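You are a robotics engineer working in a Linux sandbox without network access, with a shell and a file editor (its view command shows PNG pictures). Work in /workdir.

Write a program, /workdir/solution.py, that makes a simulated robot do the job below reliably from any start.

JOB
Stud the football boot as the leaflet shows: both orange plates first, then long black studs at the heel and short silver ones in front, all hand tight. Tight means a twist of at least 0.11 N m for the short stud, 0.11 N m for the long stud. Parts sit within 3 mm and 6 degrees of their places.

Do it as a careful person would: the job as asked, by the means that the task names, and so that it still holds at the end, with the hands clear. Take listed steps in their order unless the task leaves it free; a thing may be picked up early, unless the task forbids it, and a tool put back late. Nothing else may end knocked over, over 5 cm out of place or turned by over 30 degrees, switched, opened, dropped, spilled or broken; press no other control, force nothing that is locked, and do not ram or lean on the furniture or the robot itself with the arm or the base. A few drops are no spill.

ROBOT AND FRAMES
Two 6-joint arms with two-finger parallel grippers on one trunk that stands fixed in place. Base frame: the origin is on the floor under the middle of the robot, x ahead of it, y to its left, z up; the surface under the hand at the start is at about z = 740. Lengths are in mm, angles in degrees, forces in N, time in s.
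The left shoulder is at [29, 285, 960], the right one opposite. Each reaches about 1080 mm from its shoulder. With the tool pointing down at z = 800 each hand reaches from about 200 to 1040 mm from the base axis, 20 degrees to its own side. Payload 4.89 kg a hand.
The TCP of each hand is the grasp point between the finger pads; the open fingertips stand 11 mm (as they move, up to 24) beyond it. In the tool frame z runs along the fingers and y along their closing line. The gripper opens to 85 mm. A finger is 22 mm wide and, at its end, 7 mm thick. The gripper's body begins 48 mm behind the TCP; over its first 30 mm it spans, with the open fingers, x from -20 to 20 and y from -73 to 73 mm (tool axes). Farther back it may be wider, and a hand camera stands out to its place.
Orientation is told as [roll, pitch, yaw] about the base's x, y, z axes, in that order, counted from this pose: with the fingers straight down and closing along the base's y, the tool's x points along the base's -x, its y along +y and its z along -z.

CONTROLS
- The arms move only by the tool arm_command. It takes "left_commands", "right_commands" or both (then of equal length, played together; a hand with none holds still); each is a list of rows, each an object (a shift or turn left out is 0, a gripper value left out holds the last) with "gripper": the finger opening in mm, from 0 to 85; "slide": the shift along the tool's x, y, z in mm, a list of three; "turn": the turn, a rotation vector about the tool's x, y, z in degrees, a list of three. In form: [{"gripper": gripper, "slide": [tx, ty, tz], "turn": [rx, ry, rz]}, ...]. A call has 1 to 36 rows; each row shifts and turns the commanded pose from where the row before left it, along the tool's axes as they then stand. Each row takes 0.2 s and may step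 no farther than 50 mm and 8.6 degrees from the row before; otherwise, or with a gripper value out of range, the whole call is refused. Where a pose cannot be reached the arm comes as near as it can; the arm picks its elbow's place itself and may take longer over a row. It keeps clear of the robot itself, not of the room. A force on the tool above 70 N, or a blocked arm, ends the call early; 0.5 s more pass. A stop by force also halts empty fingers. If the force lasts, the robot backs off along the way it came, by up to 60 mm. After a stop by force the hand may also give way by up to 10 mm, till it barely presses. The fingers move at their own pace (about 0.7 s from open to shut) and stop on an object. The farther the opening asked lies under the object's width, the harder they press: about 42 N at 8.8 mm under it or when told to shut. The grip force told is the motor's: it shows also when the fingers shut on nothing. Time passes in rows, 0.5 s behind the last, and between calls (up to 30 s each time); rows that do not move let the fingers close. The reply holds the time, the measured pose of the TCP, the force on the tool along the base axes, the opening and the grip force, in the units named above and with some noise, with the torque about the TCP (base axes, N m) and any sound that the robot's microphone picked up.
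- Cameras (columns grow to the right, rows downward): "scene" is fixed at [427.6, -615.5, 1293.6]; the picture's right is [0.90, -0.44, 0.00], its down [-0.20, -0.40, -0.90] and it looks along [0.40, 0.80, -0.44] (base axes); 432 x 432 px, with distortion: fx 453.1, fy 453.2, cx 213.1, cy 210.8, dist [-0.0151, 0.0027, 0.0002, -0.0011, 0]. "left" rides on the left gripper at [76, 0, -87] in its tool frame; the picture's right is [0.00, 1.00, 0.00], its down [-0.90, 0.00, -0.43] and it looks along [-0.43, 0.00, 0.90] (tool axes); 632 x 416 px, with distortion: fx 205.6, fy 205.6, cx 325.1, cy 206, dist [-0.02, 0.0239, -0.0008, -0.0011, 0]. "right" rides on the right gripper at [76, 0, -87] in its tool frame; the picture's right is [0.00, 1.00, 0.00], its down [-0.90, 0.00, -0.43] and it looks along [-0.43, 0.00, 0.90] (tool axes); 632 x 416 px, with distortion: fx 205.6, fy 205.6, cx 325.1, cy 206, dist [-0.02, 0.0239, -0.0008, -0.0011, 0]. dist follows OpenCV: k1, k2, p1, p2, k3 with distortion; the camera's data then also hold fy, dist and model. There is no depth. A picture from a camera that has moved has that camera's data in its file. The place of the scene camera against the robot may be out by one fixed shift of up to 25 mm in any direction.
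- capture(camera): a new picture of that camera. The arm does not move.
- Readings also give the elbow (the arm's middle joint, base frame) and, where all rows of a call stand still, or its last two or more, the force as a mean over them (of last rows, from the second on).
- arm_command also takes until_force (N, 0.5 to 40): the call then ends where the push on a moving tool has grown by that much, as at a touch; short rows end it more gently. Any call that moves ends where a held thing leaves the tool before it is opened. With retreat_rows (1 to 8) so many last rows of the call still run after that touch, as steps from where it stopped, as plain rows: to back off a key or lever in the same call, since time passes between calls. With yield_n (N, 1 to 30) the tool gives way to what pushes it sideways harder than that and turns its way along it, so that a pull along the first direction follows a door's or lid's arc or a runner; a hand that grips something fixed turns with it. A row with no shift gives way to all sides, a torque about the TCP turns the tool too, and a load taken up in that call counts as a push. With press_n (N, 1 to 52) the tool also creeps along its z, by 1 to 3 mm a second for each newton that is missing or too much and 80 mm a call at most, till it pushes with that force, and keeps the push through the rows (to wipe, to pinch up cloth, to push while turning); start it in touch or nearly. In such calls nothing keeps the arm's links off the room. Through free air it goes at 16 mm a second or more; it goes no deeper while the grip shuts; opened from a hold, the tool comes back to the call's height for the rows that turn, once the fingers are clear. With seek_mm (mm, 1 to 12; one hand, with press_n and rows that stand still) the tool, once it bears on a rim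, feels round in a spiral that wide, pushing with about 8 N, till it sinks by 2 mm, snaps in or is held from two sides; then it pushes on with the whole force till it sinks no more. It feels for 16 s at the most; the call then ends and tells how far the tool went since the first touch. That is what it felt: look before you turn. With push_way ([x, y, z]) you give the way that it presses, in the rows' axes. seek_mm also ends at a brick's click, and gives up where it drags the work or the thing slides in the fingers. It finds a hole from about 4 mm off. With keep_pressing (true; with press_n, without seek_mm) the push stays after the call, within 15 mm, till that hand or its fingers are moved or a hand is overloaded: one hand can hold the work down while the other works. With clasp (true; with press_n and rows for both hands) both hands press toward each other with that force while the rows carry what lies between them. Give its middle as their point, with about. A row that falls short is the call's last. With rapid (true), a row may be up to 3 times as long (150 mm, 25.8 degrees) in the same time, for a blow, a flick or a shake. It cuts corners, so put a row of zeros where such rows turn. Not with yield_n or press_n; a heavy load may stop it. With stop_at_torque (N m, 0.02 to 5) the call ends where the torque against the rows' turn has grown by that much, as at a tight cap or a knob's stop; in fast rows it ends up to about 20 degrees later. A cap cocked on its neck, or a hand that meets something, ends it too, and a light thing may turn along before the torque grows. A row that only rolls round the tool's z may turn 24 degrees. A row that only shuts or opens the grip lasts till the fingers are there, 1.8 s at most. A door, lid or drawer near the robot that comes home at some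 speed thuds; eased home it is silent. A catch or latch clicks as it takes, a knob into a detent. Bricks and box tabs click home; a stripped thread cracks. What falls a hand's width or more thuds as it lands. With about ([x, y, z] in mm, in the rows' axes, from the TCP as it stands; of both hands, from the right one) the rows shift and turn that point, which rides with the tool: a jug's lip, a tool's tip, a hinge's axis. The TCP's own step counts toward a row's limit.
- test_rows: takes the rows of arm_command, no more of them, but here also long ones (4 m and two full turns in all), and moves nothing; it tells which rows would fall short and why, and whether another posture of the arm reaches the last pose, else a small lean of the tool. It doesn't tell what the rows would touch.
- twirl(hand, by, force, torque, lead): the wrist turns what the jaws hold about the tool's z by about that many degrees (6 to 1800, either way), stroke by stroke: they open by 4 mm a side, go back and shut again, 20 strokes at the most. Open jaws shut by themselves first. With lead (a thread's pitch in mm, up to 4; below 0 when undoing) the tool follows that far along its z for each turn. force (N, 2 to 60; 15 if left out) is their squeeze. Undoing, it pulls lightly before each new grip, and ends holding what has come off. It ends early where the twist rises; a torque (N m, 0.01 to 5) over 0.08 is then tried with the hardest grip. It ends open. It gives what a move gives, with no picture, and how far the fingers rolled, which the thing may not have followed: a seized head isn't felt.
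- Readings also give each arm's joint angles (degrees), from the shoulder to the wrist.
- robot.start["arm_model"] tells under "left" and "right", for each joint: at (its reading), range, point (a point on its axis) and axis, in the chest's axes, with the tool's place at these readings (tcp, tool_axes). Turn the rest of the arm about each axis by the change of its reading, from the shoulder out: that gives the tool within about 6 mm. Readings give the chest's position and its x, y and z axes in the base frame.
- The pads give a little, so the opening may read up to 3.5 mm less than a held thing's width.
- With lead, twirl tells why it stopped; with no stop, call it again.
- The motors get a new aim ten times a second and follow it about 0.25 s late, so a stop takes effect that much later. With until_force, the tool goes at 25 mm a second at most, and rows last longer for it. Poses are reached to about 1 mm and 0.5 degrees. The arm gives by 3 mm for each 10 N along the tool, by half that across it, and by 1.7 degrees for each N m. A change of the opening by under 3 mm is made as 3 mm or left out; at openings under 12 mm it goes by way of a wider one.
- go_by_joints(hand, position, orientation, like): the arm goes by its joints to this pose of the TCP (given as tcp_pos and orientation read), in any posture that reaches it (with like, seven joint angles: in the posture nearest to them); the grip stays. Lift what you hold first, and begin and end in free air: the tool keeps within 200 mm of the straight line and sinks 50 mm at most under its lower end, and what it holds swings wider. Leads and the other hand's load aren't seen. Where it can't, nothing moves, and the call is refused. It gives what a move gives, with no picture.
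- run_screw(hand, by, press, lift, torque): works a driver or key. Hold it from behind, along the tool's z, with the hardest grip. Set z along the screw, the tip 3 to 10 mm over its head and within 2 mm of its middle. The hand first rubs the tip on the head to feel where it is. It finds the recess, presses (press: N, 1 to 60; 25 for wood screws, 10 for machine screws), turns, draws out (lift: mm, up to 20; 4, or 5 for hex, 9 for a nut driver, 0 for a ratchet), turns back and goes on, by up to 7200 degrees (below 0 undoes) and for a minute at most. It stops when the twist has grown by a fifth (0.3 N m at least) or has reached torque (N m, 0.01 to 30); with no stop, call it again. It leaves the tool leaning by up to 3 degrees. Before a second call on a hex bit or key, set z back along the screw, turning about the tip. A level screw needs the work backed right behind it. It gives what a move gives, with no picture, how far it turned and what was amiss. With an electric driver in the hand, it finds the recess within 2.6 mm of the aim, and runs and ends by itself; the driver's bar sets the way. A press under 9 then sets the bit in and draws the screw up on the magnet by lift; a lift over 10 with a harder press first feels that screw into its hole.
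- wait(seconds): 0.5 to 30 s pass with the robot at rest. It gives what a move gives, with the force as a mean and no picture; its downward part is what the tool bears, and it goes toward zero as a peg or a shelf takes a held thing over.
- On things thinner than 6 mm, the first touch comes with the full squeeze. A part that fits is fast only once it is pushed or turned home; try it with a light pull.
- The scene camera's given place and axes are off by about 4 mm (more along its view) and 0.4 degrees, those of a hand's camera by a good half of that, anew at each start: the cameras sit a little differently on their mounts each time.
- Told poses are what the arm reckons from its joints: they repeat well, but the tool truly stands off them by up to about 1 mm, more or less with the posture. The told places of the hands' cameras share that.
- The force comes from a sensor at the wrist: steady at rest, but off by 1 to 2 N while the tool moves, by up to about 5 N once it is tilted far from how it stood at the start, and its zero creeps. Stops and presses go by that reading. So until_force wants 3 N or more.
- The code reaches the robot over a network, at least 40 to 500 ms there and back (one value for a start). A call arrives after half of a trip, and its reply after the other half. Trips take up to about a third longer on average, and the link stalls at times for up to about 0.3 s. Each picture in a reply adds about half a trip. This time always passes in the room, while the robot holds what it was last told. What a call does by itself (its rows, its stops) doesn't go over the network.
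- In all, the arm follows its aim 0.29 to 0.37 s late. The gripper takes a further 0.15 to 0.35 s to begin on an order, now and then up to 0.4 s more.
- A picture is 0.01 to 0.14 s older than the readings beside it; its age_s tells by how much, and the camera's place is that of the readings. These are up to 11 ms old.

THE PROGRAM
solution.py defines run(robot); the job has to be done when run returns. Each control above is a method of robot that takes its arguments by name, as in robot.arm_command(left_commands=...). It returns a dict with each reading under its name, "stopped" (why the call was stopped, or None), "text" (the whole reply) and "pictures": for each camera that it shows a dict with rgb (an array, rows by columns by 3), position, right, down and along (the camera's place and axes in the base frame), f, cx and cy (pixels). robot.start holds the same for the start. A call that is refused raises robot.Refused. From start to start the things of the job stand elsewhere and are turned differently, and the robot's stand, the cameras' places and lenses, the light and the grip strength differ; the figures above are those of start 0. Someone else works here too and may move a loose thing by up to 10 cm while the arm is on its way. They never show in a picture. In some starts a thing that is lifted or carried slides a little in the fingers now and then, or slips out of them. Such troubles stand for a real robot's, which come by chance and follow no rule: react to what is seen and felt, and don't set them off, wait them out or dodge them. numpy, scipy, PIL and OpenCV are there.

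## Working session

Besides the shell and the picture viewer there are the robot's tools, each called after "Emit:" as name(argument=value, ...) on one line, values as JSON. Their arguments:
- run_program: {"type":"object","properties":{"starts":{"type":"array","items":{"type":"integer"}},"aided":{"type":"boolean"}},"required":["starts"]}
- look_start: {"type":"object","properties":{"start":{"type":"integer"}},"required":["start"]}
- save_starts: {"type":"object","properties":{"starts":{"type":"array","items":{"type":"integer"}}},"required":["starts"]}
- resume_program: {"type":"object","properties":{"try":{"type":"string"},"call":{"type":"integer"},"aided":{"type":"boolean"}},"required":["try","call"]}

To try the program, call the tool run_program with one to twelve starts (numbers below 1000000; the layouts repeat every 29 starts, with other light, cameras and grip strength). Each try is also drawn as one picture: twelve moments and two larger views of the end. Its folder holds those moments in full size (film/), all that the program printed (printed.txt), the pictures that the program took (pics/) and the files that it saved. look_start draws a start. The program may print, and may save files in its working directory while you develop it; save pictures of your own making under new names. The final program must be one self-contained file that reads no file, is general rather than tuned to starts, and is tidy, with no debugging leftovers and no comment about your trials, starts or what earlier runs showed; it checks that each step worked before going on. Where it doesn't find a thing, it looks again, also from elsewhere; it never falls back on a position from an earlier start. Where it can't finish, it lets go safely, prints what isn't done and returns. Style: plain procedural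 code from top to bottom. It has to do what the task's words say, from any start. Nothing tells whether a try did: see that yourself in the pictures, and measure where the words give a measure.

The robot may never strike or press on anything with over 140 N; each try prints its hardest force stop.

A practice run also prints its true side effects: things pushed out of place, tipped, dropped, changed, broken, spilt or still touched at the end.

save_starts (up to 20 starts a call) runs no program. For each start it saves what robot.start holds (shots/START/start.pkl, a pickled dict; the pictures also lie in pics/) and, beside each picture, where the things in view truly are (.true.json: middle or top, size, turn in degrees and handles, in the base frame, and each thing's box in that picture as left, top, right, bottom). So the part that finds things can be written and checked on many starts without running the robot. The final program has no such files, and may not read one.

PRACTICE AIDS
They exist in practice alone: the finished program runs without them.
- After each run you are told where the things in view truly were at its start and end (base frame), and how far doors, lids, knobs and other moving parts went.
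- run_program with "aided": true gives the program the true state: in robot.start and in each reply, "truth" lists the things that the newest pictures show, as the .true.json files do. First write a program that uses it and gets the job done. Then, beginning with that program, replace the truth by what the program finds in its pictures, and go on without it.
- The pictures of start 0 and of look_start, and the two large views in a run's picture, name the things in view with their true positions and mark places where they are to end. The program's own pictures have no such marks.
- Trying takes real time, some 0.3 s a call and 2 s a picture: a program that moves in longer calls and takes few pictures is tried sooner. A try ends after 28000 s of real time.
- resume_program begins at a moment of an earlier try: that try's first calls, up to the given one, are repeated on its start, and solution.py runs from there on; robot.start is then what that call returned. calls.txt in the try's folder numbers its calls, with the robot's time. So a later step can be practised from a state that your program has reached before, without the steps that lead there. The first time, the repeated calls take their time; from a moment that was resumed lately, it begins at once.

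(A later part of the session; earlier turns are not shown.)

```bash
cd /workdir; cat src/65_plates.py src/70_studs.py src/90_run.py
```

```text
# ---------------------------------------------------------------- fitting the plates

def plate_seats(hand, name):
    """The poses in which a plate sits on the boot."""
    boot = STATE["boots"][hand]
    middle = placed(at_height([PLATES[name]["place"]], SOLE), boot)[0]
    return [np.append(middle, [boot[3] + yaw, 0]) for yaw in PLATES[name]["yaws"]]


def way_to_seat(hold, cloud):
    """The seat that the held plate can be brought to, and the hand's way there; or None."""
    for seat in sorted(plate_seats(hold["hand"], hold["name"]),
                       key=lambda seat: abs(carrying(hold, seat)[3] - aim(hold["hand"])[3])):
        way = way_in(hold["hand"], shifted(carrying(hold, seat), 2 * UP), OPENING[hold["name"]], cloud)
        if way:
            return seat, way
    return None


def plate_holds(name, plate, leans, cloud):
    """The holds on a resting plate that a hand can get to: the cost, the hold, the plate's pose and the way there."""
    for hand, yaw, lean in itertools.product(HANDS, (plate[3], plate[3] + 180), leans):
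        offset = pad_offset(name, 4.0 * np.sign(lean), (lean, -PLATES[name]["ledge"] - 0.8))
        pose = holding(plate[:3], wrap(yaw, ahead_at(hand, plate)), lean, offset)
        way = way_in(hand, shifted(pose, 1.5 * UP), OPENING[name], cloud)
        if way:
            cost = abs(lean - leans[0]) + 0.02 * abs(posture(hand, pose)["roll"]) + 3 * (hand != STATE["overview"]["hand"])
            yield cost, hold_of(hand, name, pose, plate), plate, way


def take_plate(choices):
    """Take and lift a plate by the cheapest of these holds."""
    if not choices:
        raise Trouble("neither hand can get at it")
    _, hold, plate, way = min(choices, key=lambda choice: choice[0])
    log("   plan", hold, r1(plate))
    take(hold, plate, plate, way, fixed_cloud())
    lift(hold["hand"])


def holds_for_seat(name, plate):
    """The holds on an upright plate. Those that are crosswise, or that do not reach the boot, cost more."""
    cloud = fixed_cloud()
    return [(cost + extra + (0 if way_to_seat(hold, cloud) else 100), hold, part, way)
            for grip, turn, extra in ((name, 0, 0), (name + " crosswise", 90, 20))
            for cost, hold, part, way in plate_holds(grip, plate + [0, 0, 0, turn, 0], PLATE_LEANS, cloud)]


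def holds_for_turning_over(plate):
    """The holds on the sides of the upside-down forefoot plate: coming in low over its front edge, or else from above."""
    name, overview = "forefoot upside down", STATE["overview"]
    views = close_views(overview["hand"], plate[:3], fixed_cloud()) + [overview]
    part, quality = fit_plate(views, name, shifted(plate, SIDE_GRIP * heading(plate[3])), [1.5, 1.5, 2, 2, 4, 4])
    log("   upside down", r1(part), r1(quality, 2))
    part, cloud = part * [1, 1, 1, 1, 0], surroundings(views, plate)
    cloud = np.vstack([fixed_cloud(), cloud[distance(cloud.T, plate) > 68]])
    low = [choice for choice in plate_holds(name, part, (-52, -44), cloud) if not choice[1]["reverse"]]
    return low or list(plate_holds(name, part, PLATE_LEANS, fixed_cloud()))


def is_seated(view, name):
    for seat in plate_seats(view["hand"], name):
        pose, quality = fit_plate([view], name, seat, [1.5, 1.5, 1.5, 2, 0])
        log("   seated?", r1(pose - seat, 2), r1(quality, 2))
        if quality > 0.12 and distance(pose, seat) < 2.6 and abs(pose[2] - SOLE) < 3 and abs(pose[3] - seat[3]) < 4:
            return True
    return False


def measure_held_plate():
    """Measure how the plate sits in the fingers now."""
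    hand, name = STATE["hold"]["hand"], STATE["hold"]["name"]
    pose, quality = fit_plate([look(hand)], name, held_pose(STATE["hold"]), [1.5, 1.5, 1.5, 2, 2])
    log("   held", name, r1(pose - held_pose(STATE["hold"]), 2), r1(quality, 2))
    if quality < 0.11 or not grips(hand, name):
        raise Trouble("it no longer sits properly in the fingers")
    hold = hold_of(hand, name, measured_pose(hand), pose)
    if np.linalg.norm(hold["offset"] - STATE["hold"]["offset"]) > 1.5 or abs(hold["angle"] - STATE["hold"]["angle"]) > 2:
        STATE["hold"] = hold


def seat_plate():
    """Lower the held plate over its bosses till it rests on the sole; False if the hand can't get there."""
    hand, name = STATE["hold"]["hand"], STATE["hold"]["name"]
    plan = way_to_seat(STATE["hold"], fixed_cloud())
    if not plan:
        return False
    seat, way = plan
    travel(hand, way)
    for nudge in NUDGES:
        measure_held_plate()
        pose = carrying(STATE["hold"], shifted(seat, np.append(1.4 * nudge, 9)))
        arrive(hand, pose)
        touched = feel(hand, -13 * UP)
        if touched and SOLE + 1.5 < held_pose(STATE["hold"])[2] < SOLE + 3.5:
            feel(hand, -6 * UP, 8.0)
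        log("   touch", touched, r1(held_pose(STATE["hold"]) - seat, 2))
        if touched and held_pose(STATE["hold"])[2] < SOLE + 2.4:
            let_go(hand, OPENING[name])
            return True
        move(hand, pose, step=5)
    raise Trouble("it does not go down over its bosses")


def fit_plate_to_boot(name):
    """One round of work on a plate; True once a picture shows it seated."""
    plate = find_plate(name)
    if is_seated(STATE["overview"], name):
        return True
    upright_plate = name != "forefoot" or shows_rib(STATE["overview"], plate)
    take_plate(holds_for_seat(name, plate) if upright_plate else holds_for_turning_over(plate))
    hand = STATE["hold"]["hand"]
    if not (upright_plate and seat_plate()):
        set_down()
        return False
    seat = STATE["last_seen"] = plate_seats(hand, name)[0]
    above = np.append(seat[:2], [950, aim(hand)[3], 0])
    if not is_seated(look_from(hand, shifted(above, 30 * heading(above[3]))), name):
        raise Trouble("the picture does not show it seated")
    return True


# ---------------------------------------------------------------- fitting the studs

def socket_of(hand, number):
    return placed(at_height(SOCKETS[[number]], MOUTH), STATE["boots"][hand])[0]


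def turning_arc(hand, point, lean, offset, cloud):
    """The longest run of poses, in the sense that tightens, in which the hand can circle a point that
    has this offset in the tool frame. At its two ends there is also room to open the fingers."""
    yaws = ahead_at(hand, point) + np.linspace(164, -164, 43)
    poses = [holding(point, yaw, lean, offset) for yaw in yaws]
    runs = itertools.groupby(poses, lambda pose: is_clear(hand, pose, WIDTH["short"], cloud))
    arc = max([list(run) for clear, run in runs if clear], key=len, default=[])
    for end in (0, -1):
        while arc and clearance(hand, arc[end], STROKE_OPENING + 3, cloud) < 6.5:
            arc.pop(end)
    return arc


def span(arc):
    return arc[0][3] - arc[-1][3] if arc else 0.0


def middle_of(arc, count):
    return arc[max(0, (len(arc) - count) // 2):][:count]


def starting_arc(hold, number, cloud):
    """The arc through which the held stud can be turned on its socket."""
    if abs(hold["angle"]) > 27:
        return []
    point = socket_of(hold["hand"], number) + (THREAD_LENGTH - 0.5) * UP
    return turning_arc(hold["hand"], point, hold["angle"], hold["offset"], cloud)


def stud_holds(hand, kind, stud, ground):
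    """Ways to hold a resting stud, for its socket or only for putting it down elsewhere. Each has its
    cost, whether it is meant for the socket, the hand, its pose, and the stud's pose once it is squeezed."""
    axis = upright(*stud[3:])
    point, ahead = stud[:3] + 2 * axis, ahead_at(hand, stud)
    yaws = list(ahead + np.arange(-165, 166, 15.0))
    if stud[4] % 180:
        yaws += [wrap(stud[3], ahead), wrap(stud[3] + 180, ahead)]
    for yaw, lean in itertools.product(yaws, range(-56, 41, 8)):
        tilt = np.degrees(np.arctan2(-axis @ heading(yaw), axis[2]))
        askew, angle = np.degrees(np.arcsin(abs(axis @ heading(yaw + 90)))), wrap(lean - tilt)
        part = np.append(point - 2 * upright(yaw, tilt), [yaw, tilt])
        rest = staging_tilt(angle)[0]
        cost = (0.6 * abs(angle) + 0.4 * abs(lean) + 3 * max(0, abs(lean) - 32) + 2 * askew
                + 0.02 * abs(yaw - ahead) + 3 * (hand != STATE["overview"]["hand"]))
        uses = [(False, 60 + rest, [(angle, 4.8)] if rest == STANDING else [])] if askew < 50 else []
        if askew < 20 and abs(angle) <= 25:
            uses.append((True, 0, [(angle, 3.0)]))
        for (direct, extra, put), across in itertools.product(uses, (0, 3.5, -3.5, 7, -7)):
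            offset = pad_offset(kind, across, (lean, point[2] - ground - 1.7), *put)
            beyond = offset[2] - fingertip(WIDTH[kind])
            if beyond < (4 if abs(angle) < 35 else -2):
                yield (cost + extra + 3 * max(beyond, -4) + abs(across), direct, hand,
                       holding(point, yaw, lean, offset), part)


def plan_stud(kind, number, stud, ground, cloud):
    """The best hold on a stud, the stud's pose in line with it, and the way there."""
    choices = [choice for hand in HANDS for choice in stud_holds(hand, kind, stud, ground)]
    boot_cloud, spans = fixed_cloud(), {}
    for cost, direct, hand, pose, part in sorted(choices, key=lambda choice: choice[0]):
        hold = hold_of(hand, kind, pose, part)
        key = (hand, round(hold["angle"] / 2), *hold["offset"].round())
        if spans.get(key, 360) < 90 and direct:
            continue
        way = way_in(hand, pose, OPENING[kind], cloud)
        if way and direct:
            spans[key] = span(starting_arc(hold, number, boot_cloud))
        if way and (not direct or spans[key] >= 90):
            log("   plan", r1(cost), direct, hand, r1(pose), r1(part), r1(hold["offset"]), r1(spans.get(key, 0)))
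            return hold, part, way
    raise Trouble("neither hand can get at it")


def has_caught(hand):
    """Whether the held stud stays down when the hand pulls lightly."""
    pose, height = aim(hand), reading(hand, "tcp_pos")[2]
    play(hand, [shifted(pose, lift * UP) for lift in (2.0, 4.0, 4.0, 4.0)])
    log("   pull", r1(reading(hand, "ft_force")), r1(reading(hand, "tcp_pos")[2] - height, 2))
    return reading(hand, "tcp_pos")[2] - height < 1.5


def start_thread(number):
    """Set the held stud on its socket and turn it till the thread catches; False if the hand can't."""
    hand, kind = STATE["hold"]["hand"], STATE["hold"]["name"]
    arc = middle_of(starting_arc(STATE["hold"], number, fixed_cloud()), 13)
    if span(arc) < 55:
        return False
    travel(hand, [shifted(arc[0], HOVER * UP)])
    for height, nudge in zip((24, 11, 11, 11, 11), NUDGES):
        above = np.append(1.8 * nudge, height)
        arrive(hand, shifted(arc[0], above))
        if not feel(hand, -(height + 7) * UP) or not grips(hand, kind) or aim(hand)[2] > arc[0][2] + 6:
            raise Trouble("it does not meet its socket")
        shift = aim(hand)[:3] - arc[0][:3] - 1.2 * UP
        log("   touch", r1(shift, 2))
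        stopped = play(hand, [shifted(pose, shift) for pose in arc])
        STATE["turned"][number] = arc[0][3] - aim(hand)[3]
        if has_caught(hand) or not grips(hand, kind):
            log("   caught", STATE["turned"][number])
            let_go(hand, STROKE_OPENING + 3)
            return True
        move(hand, shifted(aim(hand), 8 * UP))
        del STATE["turned"][number]
        if stopped:
            raise Trouble(stopped)
        move(hand, *[shifted(pose, 11 * UP) for pose in arc[::-1]])
    raise Trouble("its thread does not catch")


def working_arc(number, height, offset_at, wanted):
    """The hand and the arc for turning about a point above a socket: as upright as can be had, and as long
    as wanted. The point's offset in the tool frame is given as a function of the hand's lean."""
    cloud, choices = fixed_cloud(), []
    for lean in (0, 6, 12, 18, 24, 30):
        for hand in HANDS:
            arc = turning_arc(hand, socket_of(hand, number) + height * UP, lean, offset_at(lean), cloud)
            choices.append((min(span(arc), 2 * wanted) - 2 * lean + 20 * (aim(hand)[2] < TRAVEL), hand, arc))
        _, hand, arc = max(choices, key=lambda choice: choice[0] - 999 * (span(choice[2]) < 50))
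        if span(arc) >= wanted:
            break
    if span(arc) < 50:
        raise Trouble("neither hand can turn it there")
    return hand, arc


def run_in(number, kind):
    """Turn a started stud in by its flange, stroke by stroke, till it is snug or its thread should be used up."""
    hand, arc = working_arc(number, 6, lambda lean: np.array([min(lean, 6), 0, fingertip(WIDTH[kind]) - 1.2 - lean / 20]), 150)
    travel(hand, [shifted(arc[0], 24 * UP)], STROKE_OPENING + 3)
    bumps = 0
    while bumps < 4 and len(arc) > 3:
        arrive(hand, shifted(arc[0], 10 * UP))
        if feel(hand, -10 * UP, 5.0):
            move(hand, shifted(arc[0], 10 * UP))
            arc, bumps = arc[2:], bumps + 1
            continue
        play(hand, [0.0])
        if not grips(hand, kind):
            let_go(hand, STROKE_OPENING)
            break
        left = THREAD_TURN - STATE["turned"][number]
        stroke = [pose for pose in arc if arc[0][3] - pose[3] < left + 30]
        stroke = stroke[1:] if arc[0][4] else between(stroke[0], stroke[-1], 1, 23.5)
        last = left < span(arc) + 100
        stopped = play(hand, stroke, stop_at_torque=SNUG if last else STIFF) or not grips(hand, kind)
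        let_go(hand, STROKE_OPENING)
        STATE["turned"][number] += arc[0][3] - aim(hand)[3]
        log("   turned", r1(STATE["turned"][number]), bool(stopped))
        if STATE["turned"][number] > THREAD_TURN - (100 if stopped else 0) or stopped and not last:
            break
        back = [shifted(pose, 10 * UP) for pose in [arc[0], *stroke][::-1] if pose[3] > aim(hand)[3] - 4]
        if play(hand, along([aim(hand), shifted(aim(hand), 10 * UP), back[0]], 10) + back[1:]):
            raise Trouble("the hand was held up on its way back")


def twist_on(hand, point):
    """The torque in N m that the hand feels about an upright line through this point."""
    lever = (reading(hand, "tcp_pos") - point) / 1000
    return (reading(hand, "ft_torque") + np.cross(lever, reading(hand, "ft_force")))[2]


def press_home(number, kind):
    """Press the shut fingertips on a stud's top and turn it, which twists harder than a pinch can.
    Gives how far the stud stood above its seat, and the twist that it bore over the last steps."""
    hand, arc = working_arc(number, STUD_LENGTH[kind], lambda lean: np.array([9.0 * (lean > 0), 0, fingertip(0)]), 60)
    socket = socket_of(hand, number)
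    arc = middle_of(arc, 8)
    travel(hand, [shifted(arc[0], 18 * UP)], 0)
    arrive(hand, shifted(arc[0], 10 * UP))
    idle = twist_on(hand, socket)
    touched = feel(hand, -14 * UP)
    proud = aim(hand)[2] - arc[0][2]
    if not touched or proud > THREAD_LENGTH + 1.5:
        del STATE["turned"][number]
        raise Trouble("it is not in its socket")
    steps, twists = along([shifted(pose, proud * UP) for pose in arc], 1, 2.7), []
    press = {"press_n": FINGERTIP_PRESS, "keep_pressing": True, "push_way": (-UP @ axes_of(arc[0])).round(4).tolist()}
    for rows in [[aim(hand)] * 4, steps[:-12]] + [steps[first:][:2] for first in range(-12, 0, 2)]:
        if play(hand, rows, **press):
            twists = [idle]
            break
        twists.append(twist_on(hand, socket))
    play(hand, along([aim(hand), shifted(aim(hand), 32 * UP)], 8))
    take_measured_as_aim(hand)
    log("   twists", r1(twists, 2), r1(idle, 3), r1(twist_on(hand, socket), 3), "proud", r1(proud, 2), "lean", arc[0][4])
    return proud, np.median(twists[-5:]) - (idle + twist_on(hand, socket)) / 2


def tighten(number, kind):
    """Turn a started stud in till it is down on its plate and bears the full twist."""
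    for _ in range(6):
        run_in(number, kind)
        proud, twist = press_home(number, kind)
        log("   twist", r1(twist, 3), r1(STATE["turned"][number]))
        if proud < 1.6 and twist >= TIGHT:
            print("The %s stud in socket %d bears %.2f N m." % (kind, number + 1, twist))
            return True
        STATE["turned"][number] = THREAD_TURN - max(50 if twist > SNUG else 300, 360 * (proud - 1) / THREAD_PITCH)
    raise Trouble("it does not come tight")


def fit_stud_to_boot(number, kind):
    """One round of work on a stud; True once it is tight in its socket."""
    if number not in STATE["turned"]:
        stud, ground, cloud = find_stud(kind)
        if stud[4] == STANDING and np.linalg.norm(stud[:3] - socket_of("left", number)) < 6:
            STATE["turned"][number] = 0.0
            return False
        hold, part, way = plan_stud(kind, number, stud, ground, cloud)
        take(hold, stud, part, way, cloud)
        lift(hold["hand"])
        if not start_thread(number):
            set_down()
            return False
    return tighten(number, kind)


# ---------------------------------------------------------------- the job

def begin(robot):
    STATE.clear()
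    STATE.update(robot=robot, reply=robot.start, aim={}, aim_axes={}, mount={}, boots={}, hold=None,
                 way_out={hand: [] for hand in HANDS}, done=[], turned={}, studs=[], no_stud=[],
                 wall_normals=np.zeros((0, 3)), wall_distances=np.zeros(0),
                 arms={hand: arm_sizes(robot.start, hand) for hand in HANDS})
    for hand in HANDS:
        take_measured_as_aim(hand)
        calibrate_camera(hand, robot.start["pictures"][hand])


def persist(what, step, *arguments):
    """Repeat a step till it tells that it is done, backing off after each trouble."""
    STATE["failed"] = {hand: [] for hand in HANDS}
    for _ in range(15):
        try:
            if step(*arguments):
                return True
        except Trouble as trouble:
            print("%s: %s." % (what, trouble))
            log("TROUBLE", what, trouble)
            try:
                withdraw()
            except Trouble as trouble:
                print("Backing off: %s." % trouble)
                log("TROUBLE backing off", trouble)
    return False


def do_steps():
    """Fit the plates, and once both are on, the studs."""
    studs_side, plates_side = on_boot(at_height(LOOKOUTS[:2], TABLE))
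    for name in PLATE_ORDER:
        STATE["last_seen"] = plates_side
        if not persist("The %s plate" % name, fit_plate_to_boot, name):
            return
        STATE["done"].append(name)
    for number, kind in STUD_ORDER:
        STATE["last_seen"] = studs_side
        if persist("The %s stud for socket %d" % (kind, number + 1), fit_stud_to_boot, number, kind):
            STATE["done"].append(number)


def run(robot):
    begin(robot)
    if persist("The boot", find_boot):
        do_steps()
    for hand in HANDS:
        persist("The %s hand" % hand, lambda: park(hand) or True)
    missing = ["the %s plate" % name for name in PLATE_ORDER if name not in STATE["done"]]
    missing += ["the %s stud in socket %d" % (kind, number + 1) for number, kind in STUD_ORDER if number not in STATE["done"]]
    print("Not done: %s." % ", ".join(missing) if missing else "Both plates are on and all six studs are tight.")
```

```bash
cd /workdir; cat src/30_vision.py src/35_plates_seen.py src/40_studs_seen.py; cat dev/log.py dev/main.py mk.sh
```

```text
# ---------------------------------------------------------------- pictures

def as_view(picture, hand):
    """A hand camera's picture with its corrected place, and the hand's pose."""
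    axes = measured_axes(hand)
    return {"rgb": picture["rgb"].astype(np.float32) + 4,
            "position": reading(hand, "tcp_pos") + axes @ STATE["mount"][hand],
            "axes": np.array([picture["right"], picture["down"], picture["along"]]),
            "focal": np.array([picture["f"], picture.get("fy", picture["f"])]),
            "centre": np.array([picture["cx"], picture["cy"]]),
            "dist": np.array(picture.get("dist", np.zeros(5)), float),
            "hand": hand, "tcp": reading(hand, "tcp_pos"), "tool": axes,
            "opening": float(reading(hand, "finger_gap"))}


def look(hand):
    return as_view(STATE["robot"].capture(camera=hand)["pictures"][hand], hand)


def project(view, points):
    local = (points - view["position"]) @ view["axes"].T
    depth = np.maximum(local[..., 2], 5.0)
    x, y = np.clip(local[..., 0] / depth, -2.5, 2.5), np.clip(local[..., 1] / depth, -2.5, 2.5)
    k1, k2, p1, p2, k3 = view["dist"]
    r = x * x + y * y
    radial = 1 + r * (k1 + r * (k2 + r * k3))
    return np.stack([x * radial + 2 * p1 * x * y + p2 * (r + 2 * x * x),
                     y * radial + p1 * (r + 2 * y * y) + 2 * p2 * x * y], -1) * view["focal"] + view["centre"]


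def on_level(view, pixels, z):
    """Where the rays of these pixels meet the height z."""
    matrix = np.vstack([np.column_stack([np.diag(view["focal"]), view["centre"]]), [0, 0, 1]])
    flat = cv2.undistortPoints(np.array(pixels, float).reshape(-1, 1, 2), matrix, view["dist"])[:, 0]
    rays = at_height(flat, 1.0) @ view["axes"]
    return view["position"] + rays * ((z - view["position"][2]) / np.minimum(rays[:, 2:], -0.05))


def sample(image, pixels):
    if image.ndim == 3:
        return np.stack([sample(image[..., k], pixels) for k in range(image.shape[2])], -1)
    return map_coordinates(image, [pixels[..., 1], pixels[..., 0]], order=1, cval=0.0)


def blur(image, sigma):
    return cv2.GaussianBlur(image, (0, 0), sigma)


def cover(view, mask, points):
    """Clear the mask where the convex hull of the points shows."""
    cv2.fillConvexPoly(mask, cv2.convexHull(project(view, points).round().astype(np.int32)), 0)


def past_hand(view):
    """1 where the camera sees past its own hand."""
    mask = np.ones(view["rgb"].shape[:2], np.float32)
    for corners in box_corners(hand_boxes(view["opening"])[:5]):
        for side in (1, -1):
            cover(view, mask, view["tcp"] + (corners * [1, side, 1]) @ view["tool"].T)
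    return cv2.erode(mask, np.ones((3, 3), np.uint8))


def past_boot(view):
    """1 where the camera sees past its own hand and the boot."""
    mask = past_hand(view)
    cover(view, mask, on_boot(boot_points()))
    return cv2.erode(mask, np.ones((5, 5), np.uint8))


def from_above(view, image, z, step):
    """The image laid out on the boot's surroundings at this height, and the points of its cells."""
    across, along_boot = np.meshgrid(np.arange(-300, 166, step), np.arange(-560, 500, step))
    points = on_boot(np.column_stack([along_boot.ravel(), across.ravel(), np.full(across.size, z)]))
    points = points.reshape(*across.shape, 3)
    pixels = project(view, points).astype(np.float32)
    return cv2.remap(image, pixels[..., 0], pixels[..., 1], cv2.INTER_LINEAR), points


def tints(view):
    """How much redder than green, and greener than blue, each pixel is."""
    logs = np.log(blur(view["rgb"], 0.6) + 4)
    return logs[..., 0] - logs[..., 1], logs[..., 1] - logs[..., 2]


def calibrate_camera(hand, picture):
    """Find where the camera sits on the hand, from the pale rims of the open fingers."""
    STATE["mount"][hand] = (picture["position"] - reading(hand, "tcp_pos")) @ measured_axes(hand)
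    view = as_view(picture, hand)
    inner, outer = view["opening"] / 2 + 1.7, view["opening"] / 2 + 6.9
    back, front = fingertip(view["opening"]) - 37.2, fingertip(view["opening"]) - 2.7
    edges = [(y, z, out, 0) for z in np.linspace(back + 3, front - 4, 10) for y, out in ((inner, -0.6), (outer, 0.6))]
    edges += [(y, back, 0, -0.6) for y in np.linspace(inner + 1, outer - 1, 6)]
    edges += [(y, front, 0, 1.0) for y in np.linspace(inner + 1, outer - 1, 3)]
    points = np.array([[11, side * y, z] for y, z, _, _ in edges for side in (1, -1)])
    normals = np.array([[0, side * dy, dz] for _, _, dy, dz in edges for side in (1, -1)])
    light = np.sqrt(blur(view["rgb"].mean(2), 0.6))

    def score(shifts):
        pale, dark = (sample(light, project(view, view["tcp"] + (p - shifts[:, None]) @ view["tool"].T))
                      for p in (points - normals, points + normals))
        return np.clip(pale - dark, -1, 1.5).mean(1)

    shift, quality = climb(score, [0, 0, 0], [1, 1, 1], reach=9)
    STATE["mount"][hand] += shift
    return quality > 0.6


# ---------------------------------------------------------------- finding the boot

def brass_spots(view):
    """Pixel centres of small yellow spots on a pale ground."""
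    rgb = view["rgb"]
    yellow = blur(np.log(rgb[..., 1] / rgb[..., 2]), 0.7)
    ground = cv2.medianBlur(np.clip(rgb, 1, 255).astype(np.uint8), 41).astype(np.float32)
    extra = yellow - np.log(ground[..., 1] / ground[..., 2])
    pale = (ground.min(2) > 0.6 * ground.max(2)) & (ground.min(2) > 70)
    mask = cv2.morphologyEx(((extra > 0.3) & pale).astype(np.uint8), cv2.MORPH_CLOSE, np.ones((3, 3), np.uint8))
    outlines = cv2.findContours(mask, cv2.RETR_EXTERNAL, cv2.CHAIN_APPROX_NONE)[0]
    moments = [cv2.moments(cv2.convexHull(outline)) for outline in outlines]
    return np.array([[m["m10"] / m["m00"], m["m01"] / m["m00"]] for m in moments if 4 < m["m00"] < 900]).reshape(-1, 2)


def match_pattern(pattern, spots, tolerance):
    """The frame [x, y, 0, yaw] that lays the most points of a flat pattern on spots, and their number."""
    frames = []
    for i, j in itertools.permutations(range(len(spots)), 2):
        for a, b in itertools.combinations(range(len(pattern)), 2):
            seen, known = spots[j, :2] - spots[i, :2], pattern[b] - pattern[a]
            if abs(np.hypot(*seen) - np.hypot(*known)) < tolerance:
                yaw = wrap(bearing(seen) - bearing(known))
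                middle = placed(at_height((pattern[[a]] + pattern[[b]]) / 2, 0), [0, 0, 0, yaw, 0])[0]
                frames.append(np.append((spots[i, :2] + spots[j, :2]) / 2 - middle[:2], [0, yaw, 0]))
    if not frames:
        return None, 0
    misses = np.linalg.norm(placed(at_height(pattern, 0), frames)[:, :, None, :2] - spots[:, :2], axis=3).min(2)
    best = np.minimum(misses / tolerance, 1).sum(1).argmin()
    return frames[best], int((misses[best] < tolerance).sum())


def fit_sockets(views, boot):
    """Refine the boot's pose on the outlines of its bare brass sockets, as seen from several sides.
    Also gives what is left of the error in the camera's place, which turns with the hand,
    and how well the sockets show."""
    rim = circle(1.0, 20)
    middles = at_height(SOCKETS, SOLE + PLATE_THICKNESS / 2)
    blues = [np.log(blur(view["rgb"][..., 2], 0.7)) for view in views]
    shown = [sample(past_hand(view), project(view, placed(middles, boot)[:, None] + 9 * rim)).min(1) for view in views]

    def score(rows):
        total = -0.002 * (rows[:, 5:] ** 2).sum(1)
        for view, blue, weight in zip(views, blues, shown):
            centres = (placed(middles, rows[:, :5]) - (rows[:, 5:] @ view["tool"].T[:2])[:, None])[:, :, None]
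            slant = (centres - view["position"]) * [1, 1, 0] / (view["position"][2] - centres[..., 2:])
            outline = centres + 5.3 * rim + 1.6 * slant * np.tanh(4 * (slant * rim).sum(-1, keepdims=True))
            inside, outside = project(view, outline - 0.9 * rim), project(view, outline + 0.9 * rim)
            total += np.tanh(sample(blue, outside) - sample(blue, inside)).mean(2) @ weight / max(np.sum(shown), 6)
        return total

    row = climb(score, np.append(boot, [0, 0]), [1.2, 1.2, 0, 0.6, 0, 0, 0], reach=4, halvings=2)[0]
    row, quality = climb(score, row, [0.5, 0.5, 0.5, 0.25, 0, 0.5, 0.5], halvings=3)
    log("   boot", r1(row, 2), r1(quality, 2), r1(np.sum(shown, 0)))
    return row[:5] * [1, 1, 0, 1, 0], row[5:], quality


def boot_in(view):
    """The boot's pose, if a view shows its pattern of sockets."""
    pixels = brass_spots(view)
    spots = on_level(view, pixels, SOLE + 3) if len(pixels) else np.zeros((0, 3))
    spots = spots[(spots[:, 0] > 400) & (np.hypot(spots[:, 0], spots[:, 1]) < 1150)]
    pose, count = match_pattern(SOCKETS, spots[:60], 5.0)
    return pose if count >= 5 else None


# ---------------------------------------------------------------- seeing plates
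# A plate's pose is that of the middle of its underside.

def plate_edges(name):
    """Points along a plate's outline and holes, and normals that point away from its material."""
    outline, ring = at_height(PLATES[name]["outline"], 0), circle(1.0, 16)
    points = [np.append(hole, 0) + 6.1 * ring for hole in PLATES[name]["holes"]]
    normals = [-ring] * len(points)
    for start, end in zip(outline, np.roll(outline, -1, 0)):
        count = int(np.linalg.norm(end - start) / 3)
        points.append(np.linspace(start, end, count + 2)[1:-1])
        normals.append(np.tile(np.cross(unit(end - start), UP), (count, 1)))
    return np.vstack(points), np.vstack(normals)


def fit_plate(views, name, pose, steps):
    """Refine a plate's pose on its edges; also gives how well the views confirm them.
    A sixth step lets the plate tip sideways as well."""
    points, normals = plate_edges(name)
    tops = points + PLATE_THICKNESS * UP
    reds = [(view["rgb"][..., 0] - view["rgb"][..., 1]) / blur(view["rgb"][..., 0] + 20, 12) for view in views]

    def score(rows, width):
        poses, tip = rows[:, :5], Rotation.from_euler("x", rows[:, 5:], degrees=True).as_matrix()
        low, high = placed(points @ tip, poses), placed(tops @ tip, poses)
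        outward = placed(normals @ tip, poses * [0, 0, 0, 1, 1])
        total, count = 0, 10
        for view, red, weight in zip(views, blurred, weights):
            edges = np.where(((view["position"] - low) * outward).sum(-1, keepdims=True) < 0, high, low)
            pixels = project(view, edges)
            across = width * unit(project(view, edges + 0.1 * outward) - pixels + 1e-9)
            total = total + (sample(red, pixels - across) - sample(red, pixels + across)) @ weight
            count += weight.sum()
        return total / count

    row, steps = np.append(pose, 0), np.append(steps, 0)[:6]
    for width, scale, halvings in ((3.0, 1.0, 2), (1.2, 0.25, 3)):
        blurred = [blur(red, width / 2) for red in reds]
        weights = [sample(past_hand(view), project(view, placed(tops, row[:5]))) for view in views]
        reach = 2 if scale == 1 and not steps[5] else 1
        row, quality = climb(lambda rows: score(rows, width), row, scale * steps, reach, halvings)
    return row[:5], quality


def locate_plate(view, name, rough, doubt):
    """A resting plate's pose in a view, and how well it shows. It is taken to lie flat on
    the nearest surface where that is within this doubt about its height."""
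    pose, quality = fit_plate([view], name, rough, [1.5, 1.5, 2, 2, 4, 4])
    level = min((TABLE, BOARD, SOLE, MOUTH), key=lambda level: abs(level - pose[2]))
    log("   plate", name, r1(rough), r1(pose), r1(quality, 2))
    if abs(pose[2] - level) < doubt and abs(pose[4]) < 2 * doubt:
        pose = fit_plate([view], name, np.append(pose[:2], [level, pose[3], 0]), [1.5, 1.5, 0, 2, 0, 4])[0]
    return pose, quality


def shows_rib(view, plate):
    """Whether the light and shade of its rib show in the middle of the forefoot plate."""
    points = placed(lattice(20, 1.0) + (PLATE_THICKNESS + RIB_HEIGHT / 2) * UP, plate)
    light = np.log(sample(blur(view["rgb"].sum(2), 0.7), project(view, points)) + 1).reshape(41, 41)
    return (blur(light, 1) - blur(light, 4))[4:-4, 7:-7].std() > 0.016


def plate_spots(view, name):
    """For each level, the pose in which the plate's shape best fits the orange in a view; the best comes first."""
    step, spots = 2.0, []
    orange = np.clip((tints(view)[0] - 0.34) / 0.22, 0, 1)
    for level in (BOARD, TABLE, SOLE):
        visible = past_hand(view) if level == SOLE else past_boot(view)
        image, points = from_above(view, orange * visible, level + PLATE_THICKNESS, step)
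        fits = []
        for yaw in range(0, 360 // len(PLATES[name]["yaws"]), 10):
            outline = placed(at_height(PLATES[name]["outline"], 0), [0, 0, 0, yaw, 0])[:, 1::-1] / step + 34
            inside = cv2.fillConvexPoly(np.zeros((69, 69), np.float32), outline.round().astype(np.int32), 1)
            outside = cv2.dilate(inside, np.ones((3, 3), np.uint8), iterations=4) - inside
            inside -= cv2.erode(inside, np.ones((3, 3), np.uint8), iterations=4)
            match = cv2.filter2D(image, -1, inside / inside.sum() - outside / outside.sum())
            place = points[np.unravel_index(match.argmax(), match.shape)]
            fits.append((match.max(), np.append(place[:2], [level, STATE["boot"][3] + yaw, 0])))
        spots.append(max(fits, key=lambda fit: fit[0]))
    return [pose for match, pose in sorted(spots, key=lambda spot: -spot[0]) if match > 0.55]
# ---------------------------------------------------------------- finding studs
# A stud's pose is that of a hand whose fingers point along its thread, with the TCP
# in the middle of its flange's underside.

def stud_middle(kind, pose):
    return pose[:3] + STUD_LENGTH[kind] / 2 * upright(*pose[3:])


def stud_edges(kind, axes, toward):
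    """Edges of studs with these axes, seen from one direction: their points about the
    stud's middle, their normals and their lengths."""
    length = STUD_LENGTH[kind]
    heights, radii = np.array([0.2, 9.5, length - 0.9]) - length / 2, np.array([9.8, 8.7, 6.5])
    across = unit(np.cross(toward, [0.6, 0.8, 0.01]))
    ring = circle(1.0, 24) @ np.array([across, np.cross(toward, across), toward])
    axes = axes[:, None]
    slope = (ring * axes).sum(-1, keepdims=True)
    radial = ring - slope * axes
    widest = (heights * slope + radii * np.linalg.norm(radial, axis=-1, keepdims=True)).argmax(-1)[..., None]
    radial = unit(radial + 1e-6 * across)
    facing = axes @ toward
    face = np.where(facing > 0, 2, 0)[..., None]
    outline = heights[widest] * axes + radii[widest] * radial
    rim = heights[face] * axes + radii[face] * radial
    stub = (heights[0] - 2.8) * axes + 2.6 * ring
    points, normals, lengths = [], [], []
    for corners, weight in ((outline, 1.0), (rim, 0.5 * (widest != face)[..., 0] * (abs(facing) > 0.2)),
                            (stub, 1.0 * (facing < 0.15))):
        chord = np.roll(corners, -1, 1) - corners
        for share in (0.17, 0.5, 0.83) if corners is outline else (0.5,):
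            points.append(corners + share * chord)
            normals.append(np.broadcast_to(unit(ring + np.roll(ring, -1, 0)), corners.shape))
            lengths.append(weight * np.linalg.norm(np.cross(chord, toward), axis=-1) / (3 if corners is outline else 1))
    return np.hstack(points), np.hstack(normals), np.hstack(lengths)


def edge_maps(view, centre):
    """A patch round a point, enlarged: how much each pixel is an edge, for 12 directions."""
    corner = project(view, centre) - PATCH / 2 / ZOOM
    warp = np.column_stack([ZOOM * np.eye(2), -ZOOM * corner])
    logs = np.log(cv2.warpAffine(view["rgb"], warp, (PATCH, PATCH), flags=cv2.INTER_CUBIC,
                                 borderMode=cv2.BORDER_REPLICATE).clip(4) + 8)
    down, right = np.gradient(blur(logs, 0.55 * ZOOM) * ZOOM, axis=(0, 1))
    down, right = (rise + 1.5 * (rise - rise.mean(2, keepdims=True)) for rise in (down, right))
    rises = np.array([np.linalg.norm(right * c + down * s, axis=2) for c, s, _ in circle(1.0, 24)[:12].astype(np.float32)])
    strength = np.tanh(rises / (0.1 + 3 * np.median(rises[0])))
    visible = cv2.warpAffine(past_hand(view), warp, (PATCH, PATCH))
    return corner, (strength - 0.5 * np.roll(strength, 6, 0) - 0.2) * visible


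def stud_scores(view, maps, kind, axes, middles):
    """The length of edge that the view confirms, for each axis and each place of the middle."""
    corner, strength = maps
    centre = middles.mean(0)
    points, normals, lengths = stud_edges(kind, axes, unit(view["position"] - centre))
    pixels = project(view, centre + points)
    outward = project(view, centre + points + 0.1 * normals) - pixels
    directions = np.round(np.arctan2(outward[..., 1], outward[..., 0]) * 12 / np.pi).astype(int) % 12
    shifts = (project(view, middles) - project(view, centre))[:, None]
    scores = []
    for edge, direction, length in zip(pixels - corner, directions, lengths):
        at = np.clip(np.round((edge + shifts) * ZOOM).astype(int), 0, PATCH - 1)
        scores.append(strength[direction, at[..., 1], at[..., 0]] @ length)
    return np.array(scores)


def lattice(reach, step, rise=0.0):
    level, upright = np.arange(-reach, reach + 1e-6, step), np.arange(-rise, rise + 1e-6, step)
    return np.array(list(itertools.product(level, level, upright)))


def fit_stud(views, kind, middle, tilts, reach, rise, yaws=np.arange(0, 360, 15.0)):
    """For each tilt, the stud's best pose near this middle and its score; the best comes first."""
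    maps = [edge_maps(view, middle) for view in views]
    fits = []
    for tilt in tilts:
        place, turns = middle, yaws if tilt % 180 else yaws[:1]
        for shifts in (lattice(reach, min(1.5, reach / 3), rise), lattice(1.5, 0.5, min(rise, 1.5)),
                       lattice(0.4, 0.2, min(rise, 0.4))):
            axes = upright(turns, np.full(len(turns), tilt))
            scores = sum(stud_scores(view, found, kind, axes, place + shifts) for view, found in zip(views, maps))
            turn, shift = np.unravel_index(scores.argmax(), scores.shape)
            place, yaw = place + shifts[shift], turns[turn]
            turns = yaw + np.arange(-12, 13, 3.0) if len(turns) > 1 else turns
        fits.append((scores.max() / len(views), np.append(place - STUD_LENGTH[kind] / 2 * axes[turn], [yaw, tilt])))
    return sorted(fits, key=lambda fit: -fit[0])


def stud_kind(views, middle):
    """Silver studs are short and black ones long."""
    around = middle + lattice(4.5, 1.5, 0.0)
    pale = [np.percentile(sample(view["rgb"][..., 2], project(view, around)), 65) for view in views]
    return "short" if np.mean(pale) > 72 else "long"


def stud_spots(view, level):
    """Small pale or dark things on the table or on the sole: how well a stud fits them, their kind and their middle."""
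    step, on_sole = 1.5, level > BOARD
    visible = past_hand(view) - past_boot(view) if on_sole else past_boot(view)
    layers, points = from_above(view, np.dstack([blur(view["rgb"], 0.5), visible]), level + 8, step)
    logs = np.log(layers[..., :3] + 6)
    wide, narrow = (cv2.getStructuringElement(cv2.MORPH_ELLIPSE, (size, size)) for size in (23, 5))
    wood = blur((logs[..., 0] - logs[..., 2] > 0.4).astype(np.float32), 14) > 0.45
    allowed = cv2.erode(layers[..., 3], narrow, iterations=2) > 0.5
    fitted = SOCKETS[list(STATE["turned"])] if on_sole else BOLTS
    spots = []
    for contrast in (cv2.morphologyEx(logs[..., 2], cv2.MORPH_TOPHAT, wide),
                     cv2.morphologyEx(logs.max(2), cv2.MORPH_BLACKHAT, wide)):
        contrast = blur(cv2.morphologyEx(contrast, cv2.MORPH_OPEN, narrow), 2.5)
        peaks = (contrast == cv2.dilate(contrast, wide)) & (contrast > (0.15 if on_sole else 0.3)) & allowed
        for row, column in np.argwhere(peaks):
            height = level + 8 if on_sole or wood[row, column] else TABLE + 10
            middle = on_level(view, project(view, points[row, column]), height)[0]
            before_leaflet = (middle - STATE["boot"][:3]) @ heading(STATE["boot"][3] + 90) < 163
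            if before_leaflet and all(distance(middle, place) > 11 + 4 * on_sole for place in on_boot(at_height(fitted, 0))):
                kind = stud_kind([view], middle)
                score = fit_stud([view], kind, middle, (STANDING, LYING), 6, 0, np.arange(0, 360, 30.0))[0][0]
                if score > (29 if on_sole and kind == "long" else 21):
                    spots.append((score, kind, middle))
    return sorted(spots, key=lambda spot: -spot[0])


def is_wood(views, points):
    """Whether the points look like wood or a plate in all of the views that show them."""
    seen, warm = np.zeros(len(points), bool), np.ones(len(points), bool)
    for view in views:
        pixels = project(view, points)
        shown = sample(past_boot(view), pixels) > 0.5
        seen, warm = seen | shown, warm & (~shown | (sample(sum(tints(view)), pixels) > 0.42))
    return seen & warm


# ---- dev logging
import pickle, time
np.set_printoptions(precision=1, suppress=True, linewidth=200)
LOG = open("log.txt", "w")
def log(*a):
    print(*a, file=LOG); LOG.flush()
def r1(v, n=1): return np.round(np.array(v, float), n).tolist()
LIMIT = 2600
class Enough(Exception): pass
class Logged:
    def __init__(self, robot):
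        self.robot, self.start, self.Refused, self.n = robot, robot.start, robot.Refused, 0
    def capture(self, camera):
        r = self.robot.capture(camera=camera); self.n += 1
        self.truth = r.get("truth", [])
        rec = {"picture": r["pictures"][camera], "hand": camera, "truth": self.truth,
               "reply": {k: v for k, v in STATE["reply"].items() if k not in ("pictures", "text", "truth")},
               "now": {k: v for k, v in r.items() if k not in ("pictures", "text", "truth")},
               "state": {k: v for k, v in STATE.items() if k not in ("robot", "reply")}}
        pickle.dump(rec, open("v_%03d.pkl" % self.n, "wb"))
        cv2.imwrite("v_%03d.png" % self.n, rec["picture"]["rgb"][..., ::-1])
        log("#%d capture" % self.n, camera)
        hold = STATE.get("hold")
        if hold and self.truth:
            p = held_pose(hold)
            for t in self.truth:
                if hold["name"].split()[0] in t["name"] and np.linalg.norm(np.array(t["centre"]) - p[:3]) < 30:
                    up = {"short": 5.5, "long": 8, "heel": 2.5, "forefoot": 8}[hold["name"].split()[0]]
                    log("   truth-held", r1(t["centre"] - p[:3] - up * upright(*p[3:])), t.get("yaw"), t.get("tilt"), "expected lean", r1(p[4]))
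        return r
    def __getattr__(self, name):
        def call(**kw):
            if STATE["reply"]["t"] > LIMIT: raise Enough()
            r = getattr(self.robot, name)(**kw); self.n += 1
            for h in HANDS:
                if h + "_commands" in kw or kw.get("hand") == h:
                    log("#%d t%.1f %s n%d" % (self.n, r["t"], h[0], len(kw.get(h + "_commands", []))),
                        {k: v for k, v in kw.items() if "commands" not in k} or "", r1(r[h + "_tcp_pos"]), r1(r[h + "_orientation"]),
                        "F", r1(r[h + "_ft_force"]), "T", r1(r[h + "_ft_torque"], 3), "g", r[h + "_finger_gap"], r[h + "_grasp_force"],
                        ("STOP " + r["stopped"][:150]) if r["stopped"] else "")
            for l in r["text"].split("\n"):
                if any(w in l.lower() for w in ("sound", "heard", "click", "thud", "crack", "seek", "sank", "short")): log("    >>", l[:260])
            return r
        return call


_run = run
def run(robot):
    try:
        _run(Logged(robot))
    except Enough:
        print("dev time limit")
    log("END")
#!/bin/bash
cd /workdir; cat src/*.py dev/log.py dev/main.py > solution.py; python3 -c "import ast;ast.parse(open('solution.py').read())" && python3 -m pyflakes solution.py 2>/dev/null | head
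```

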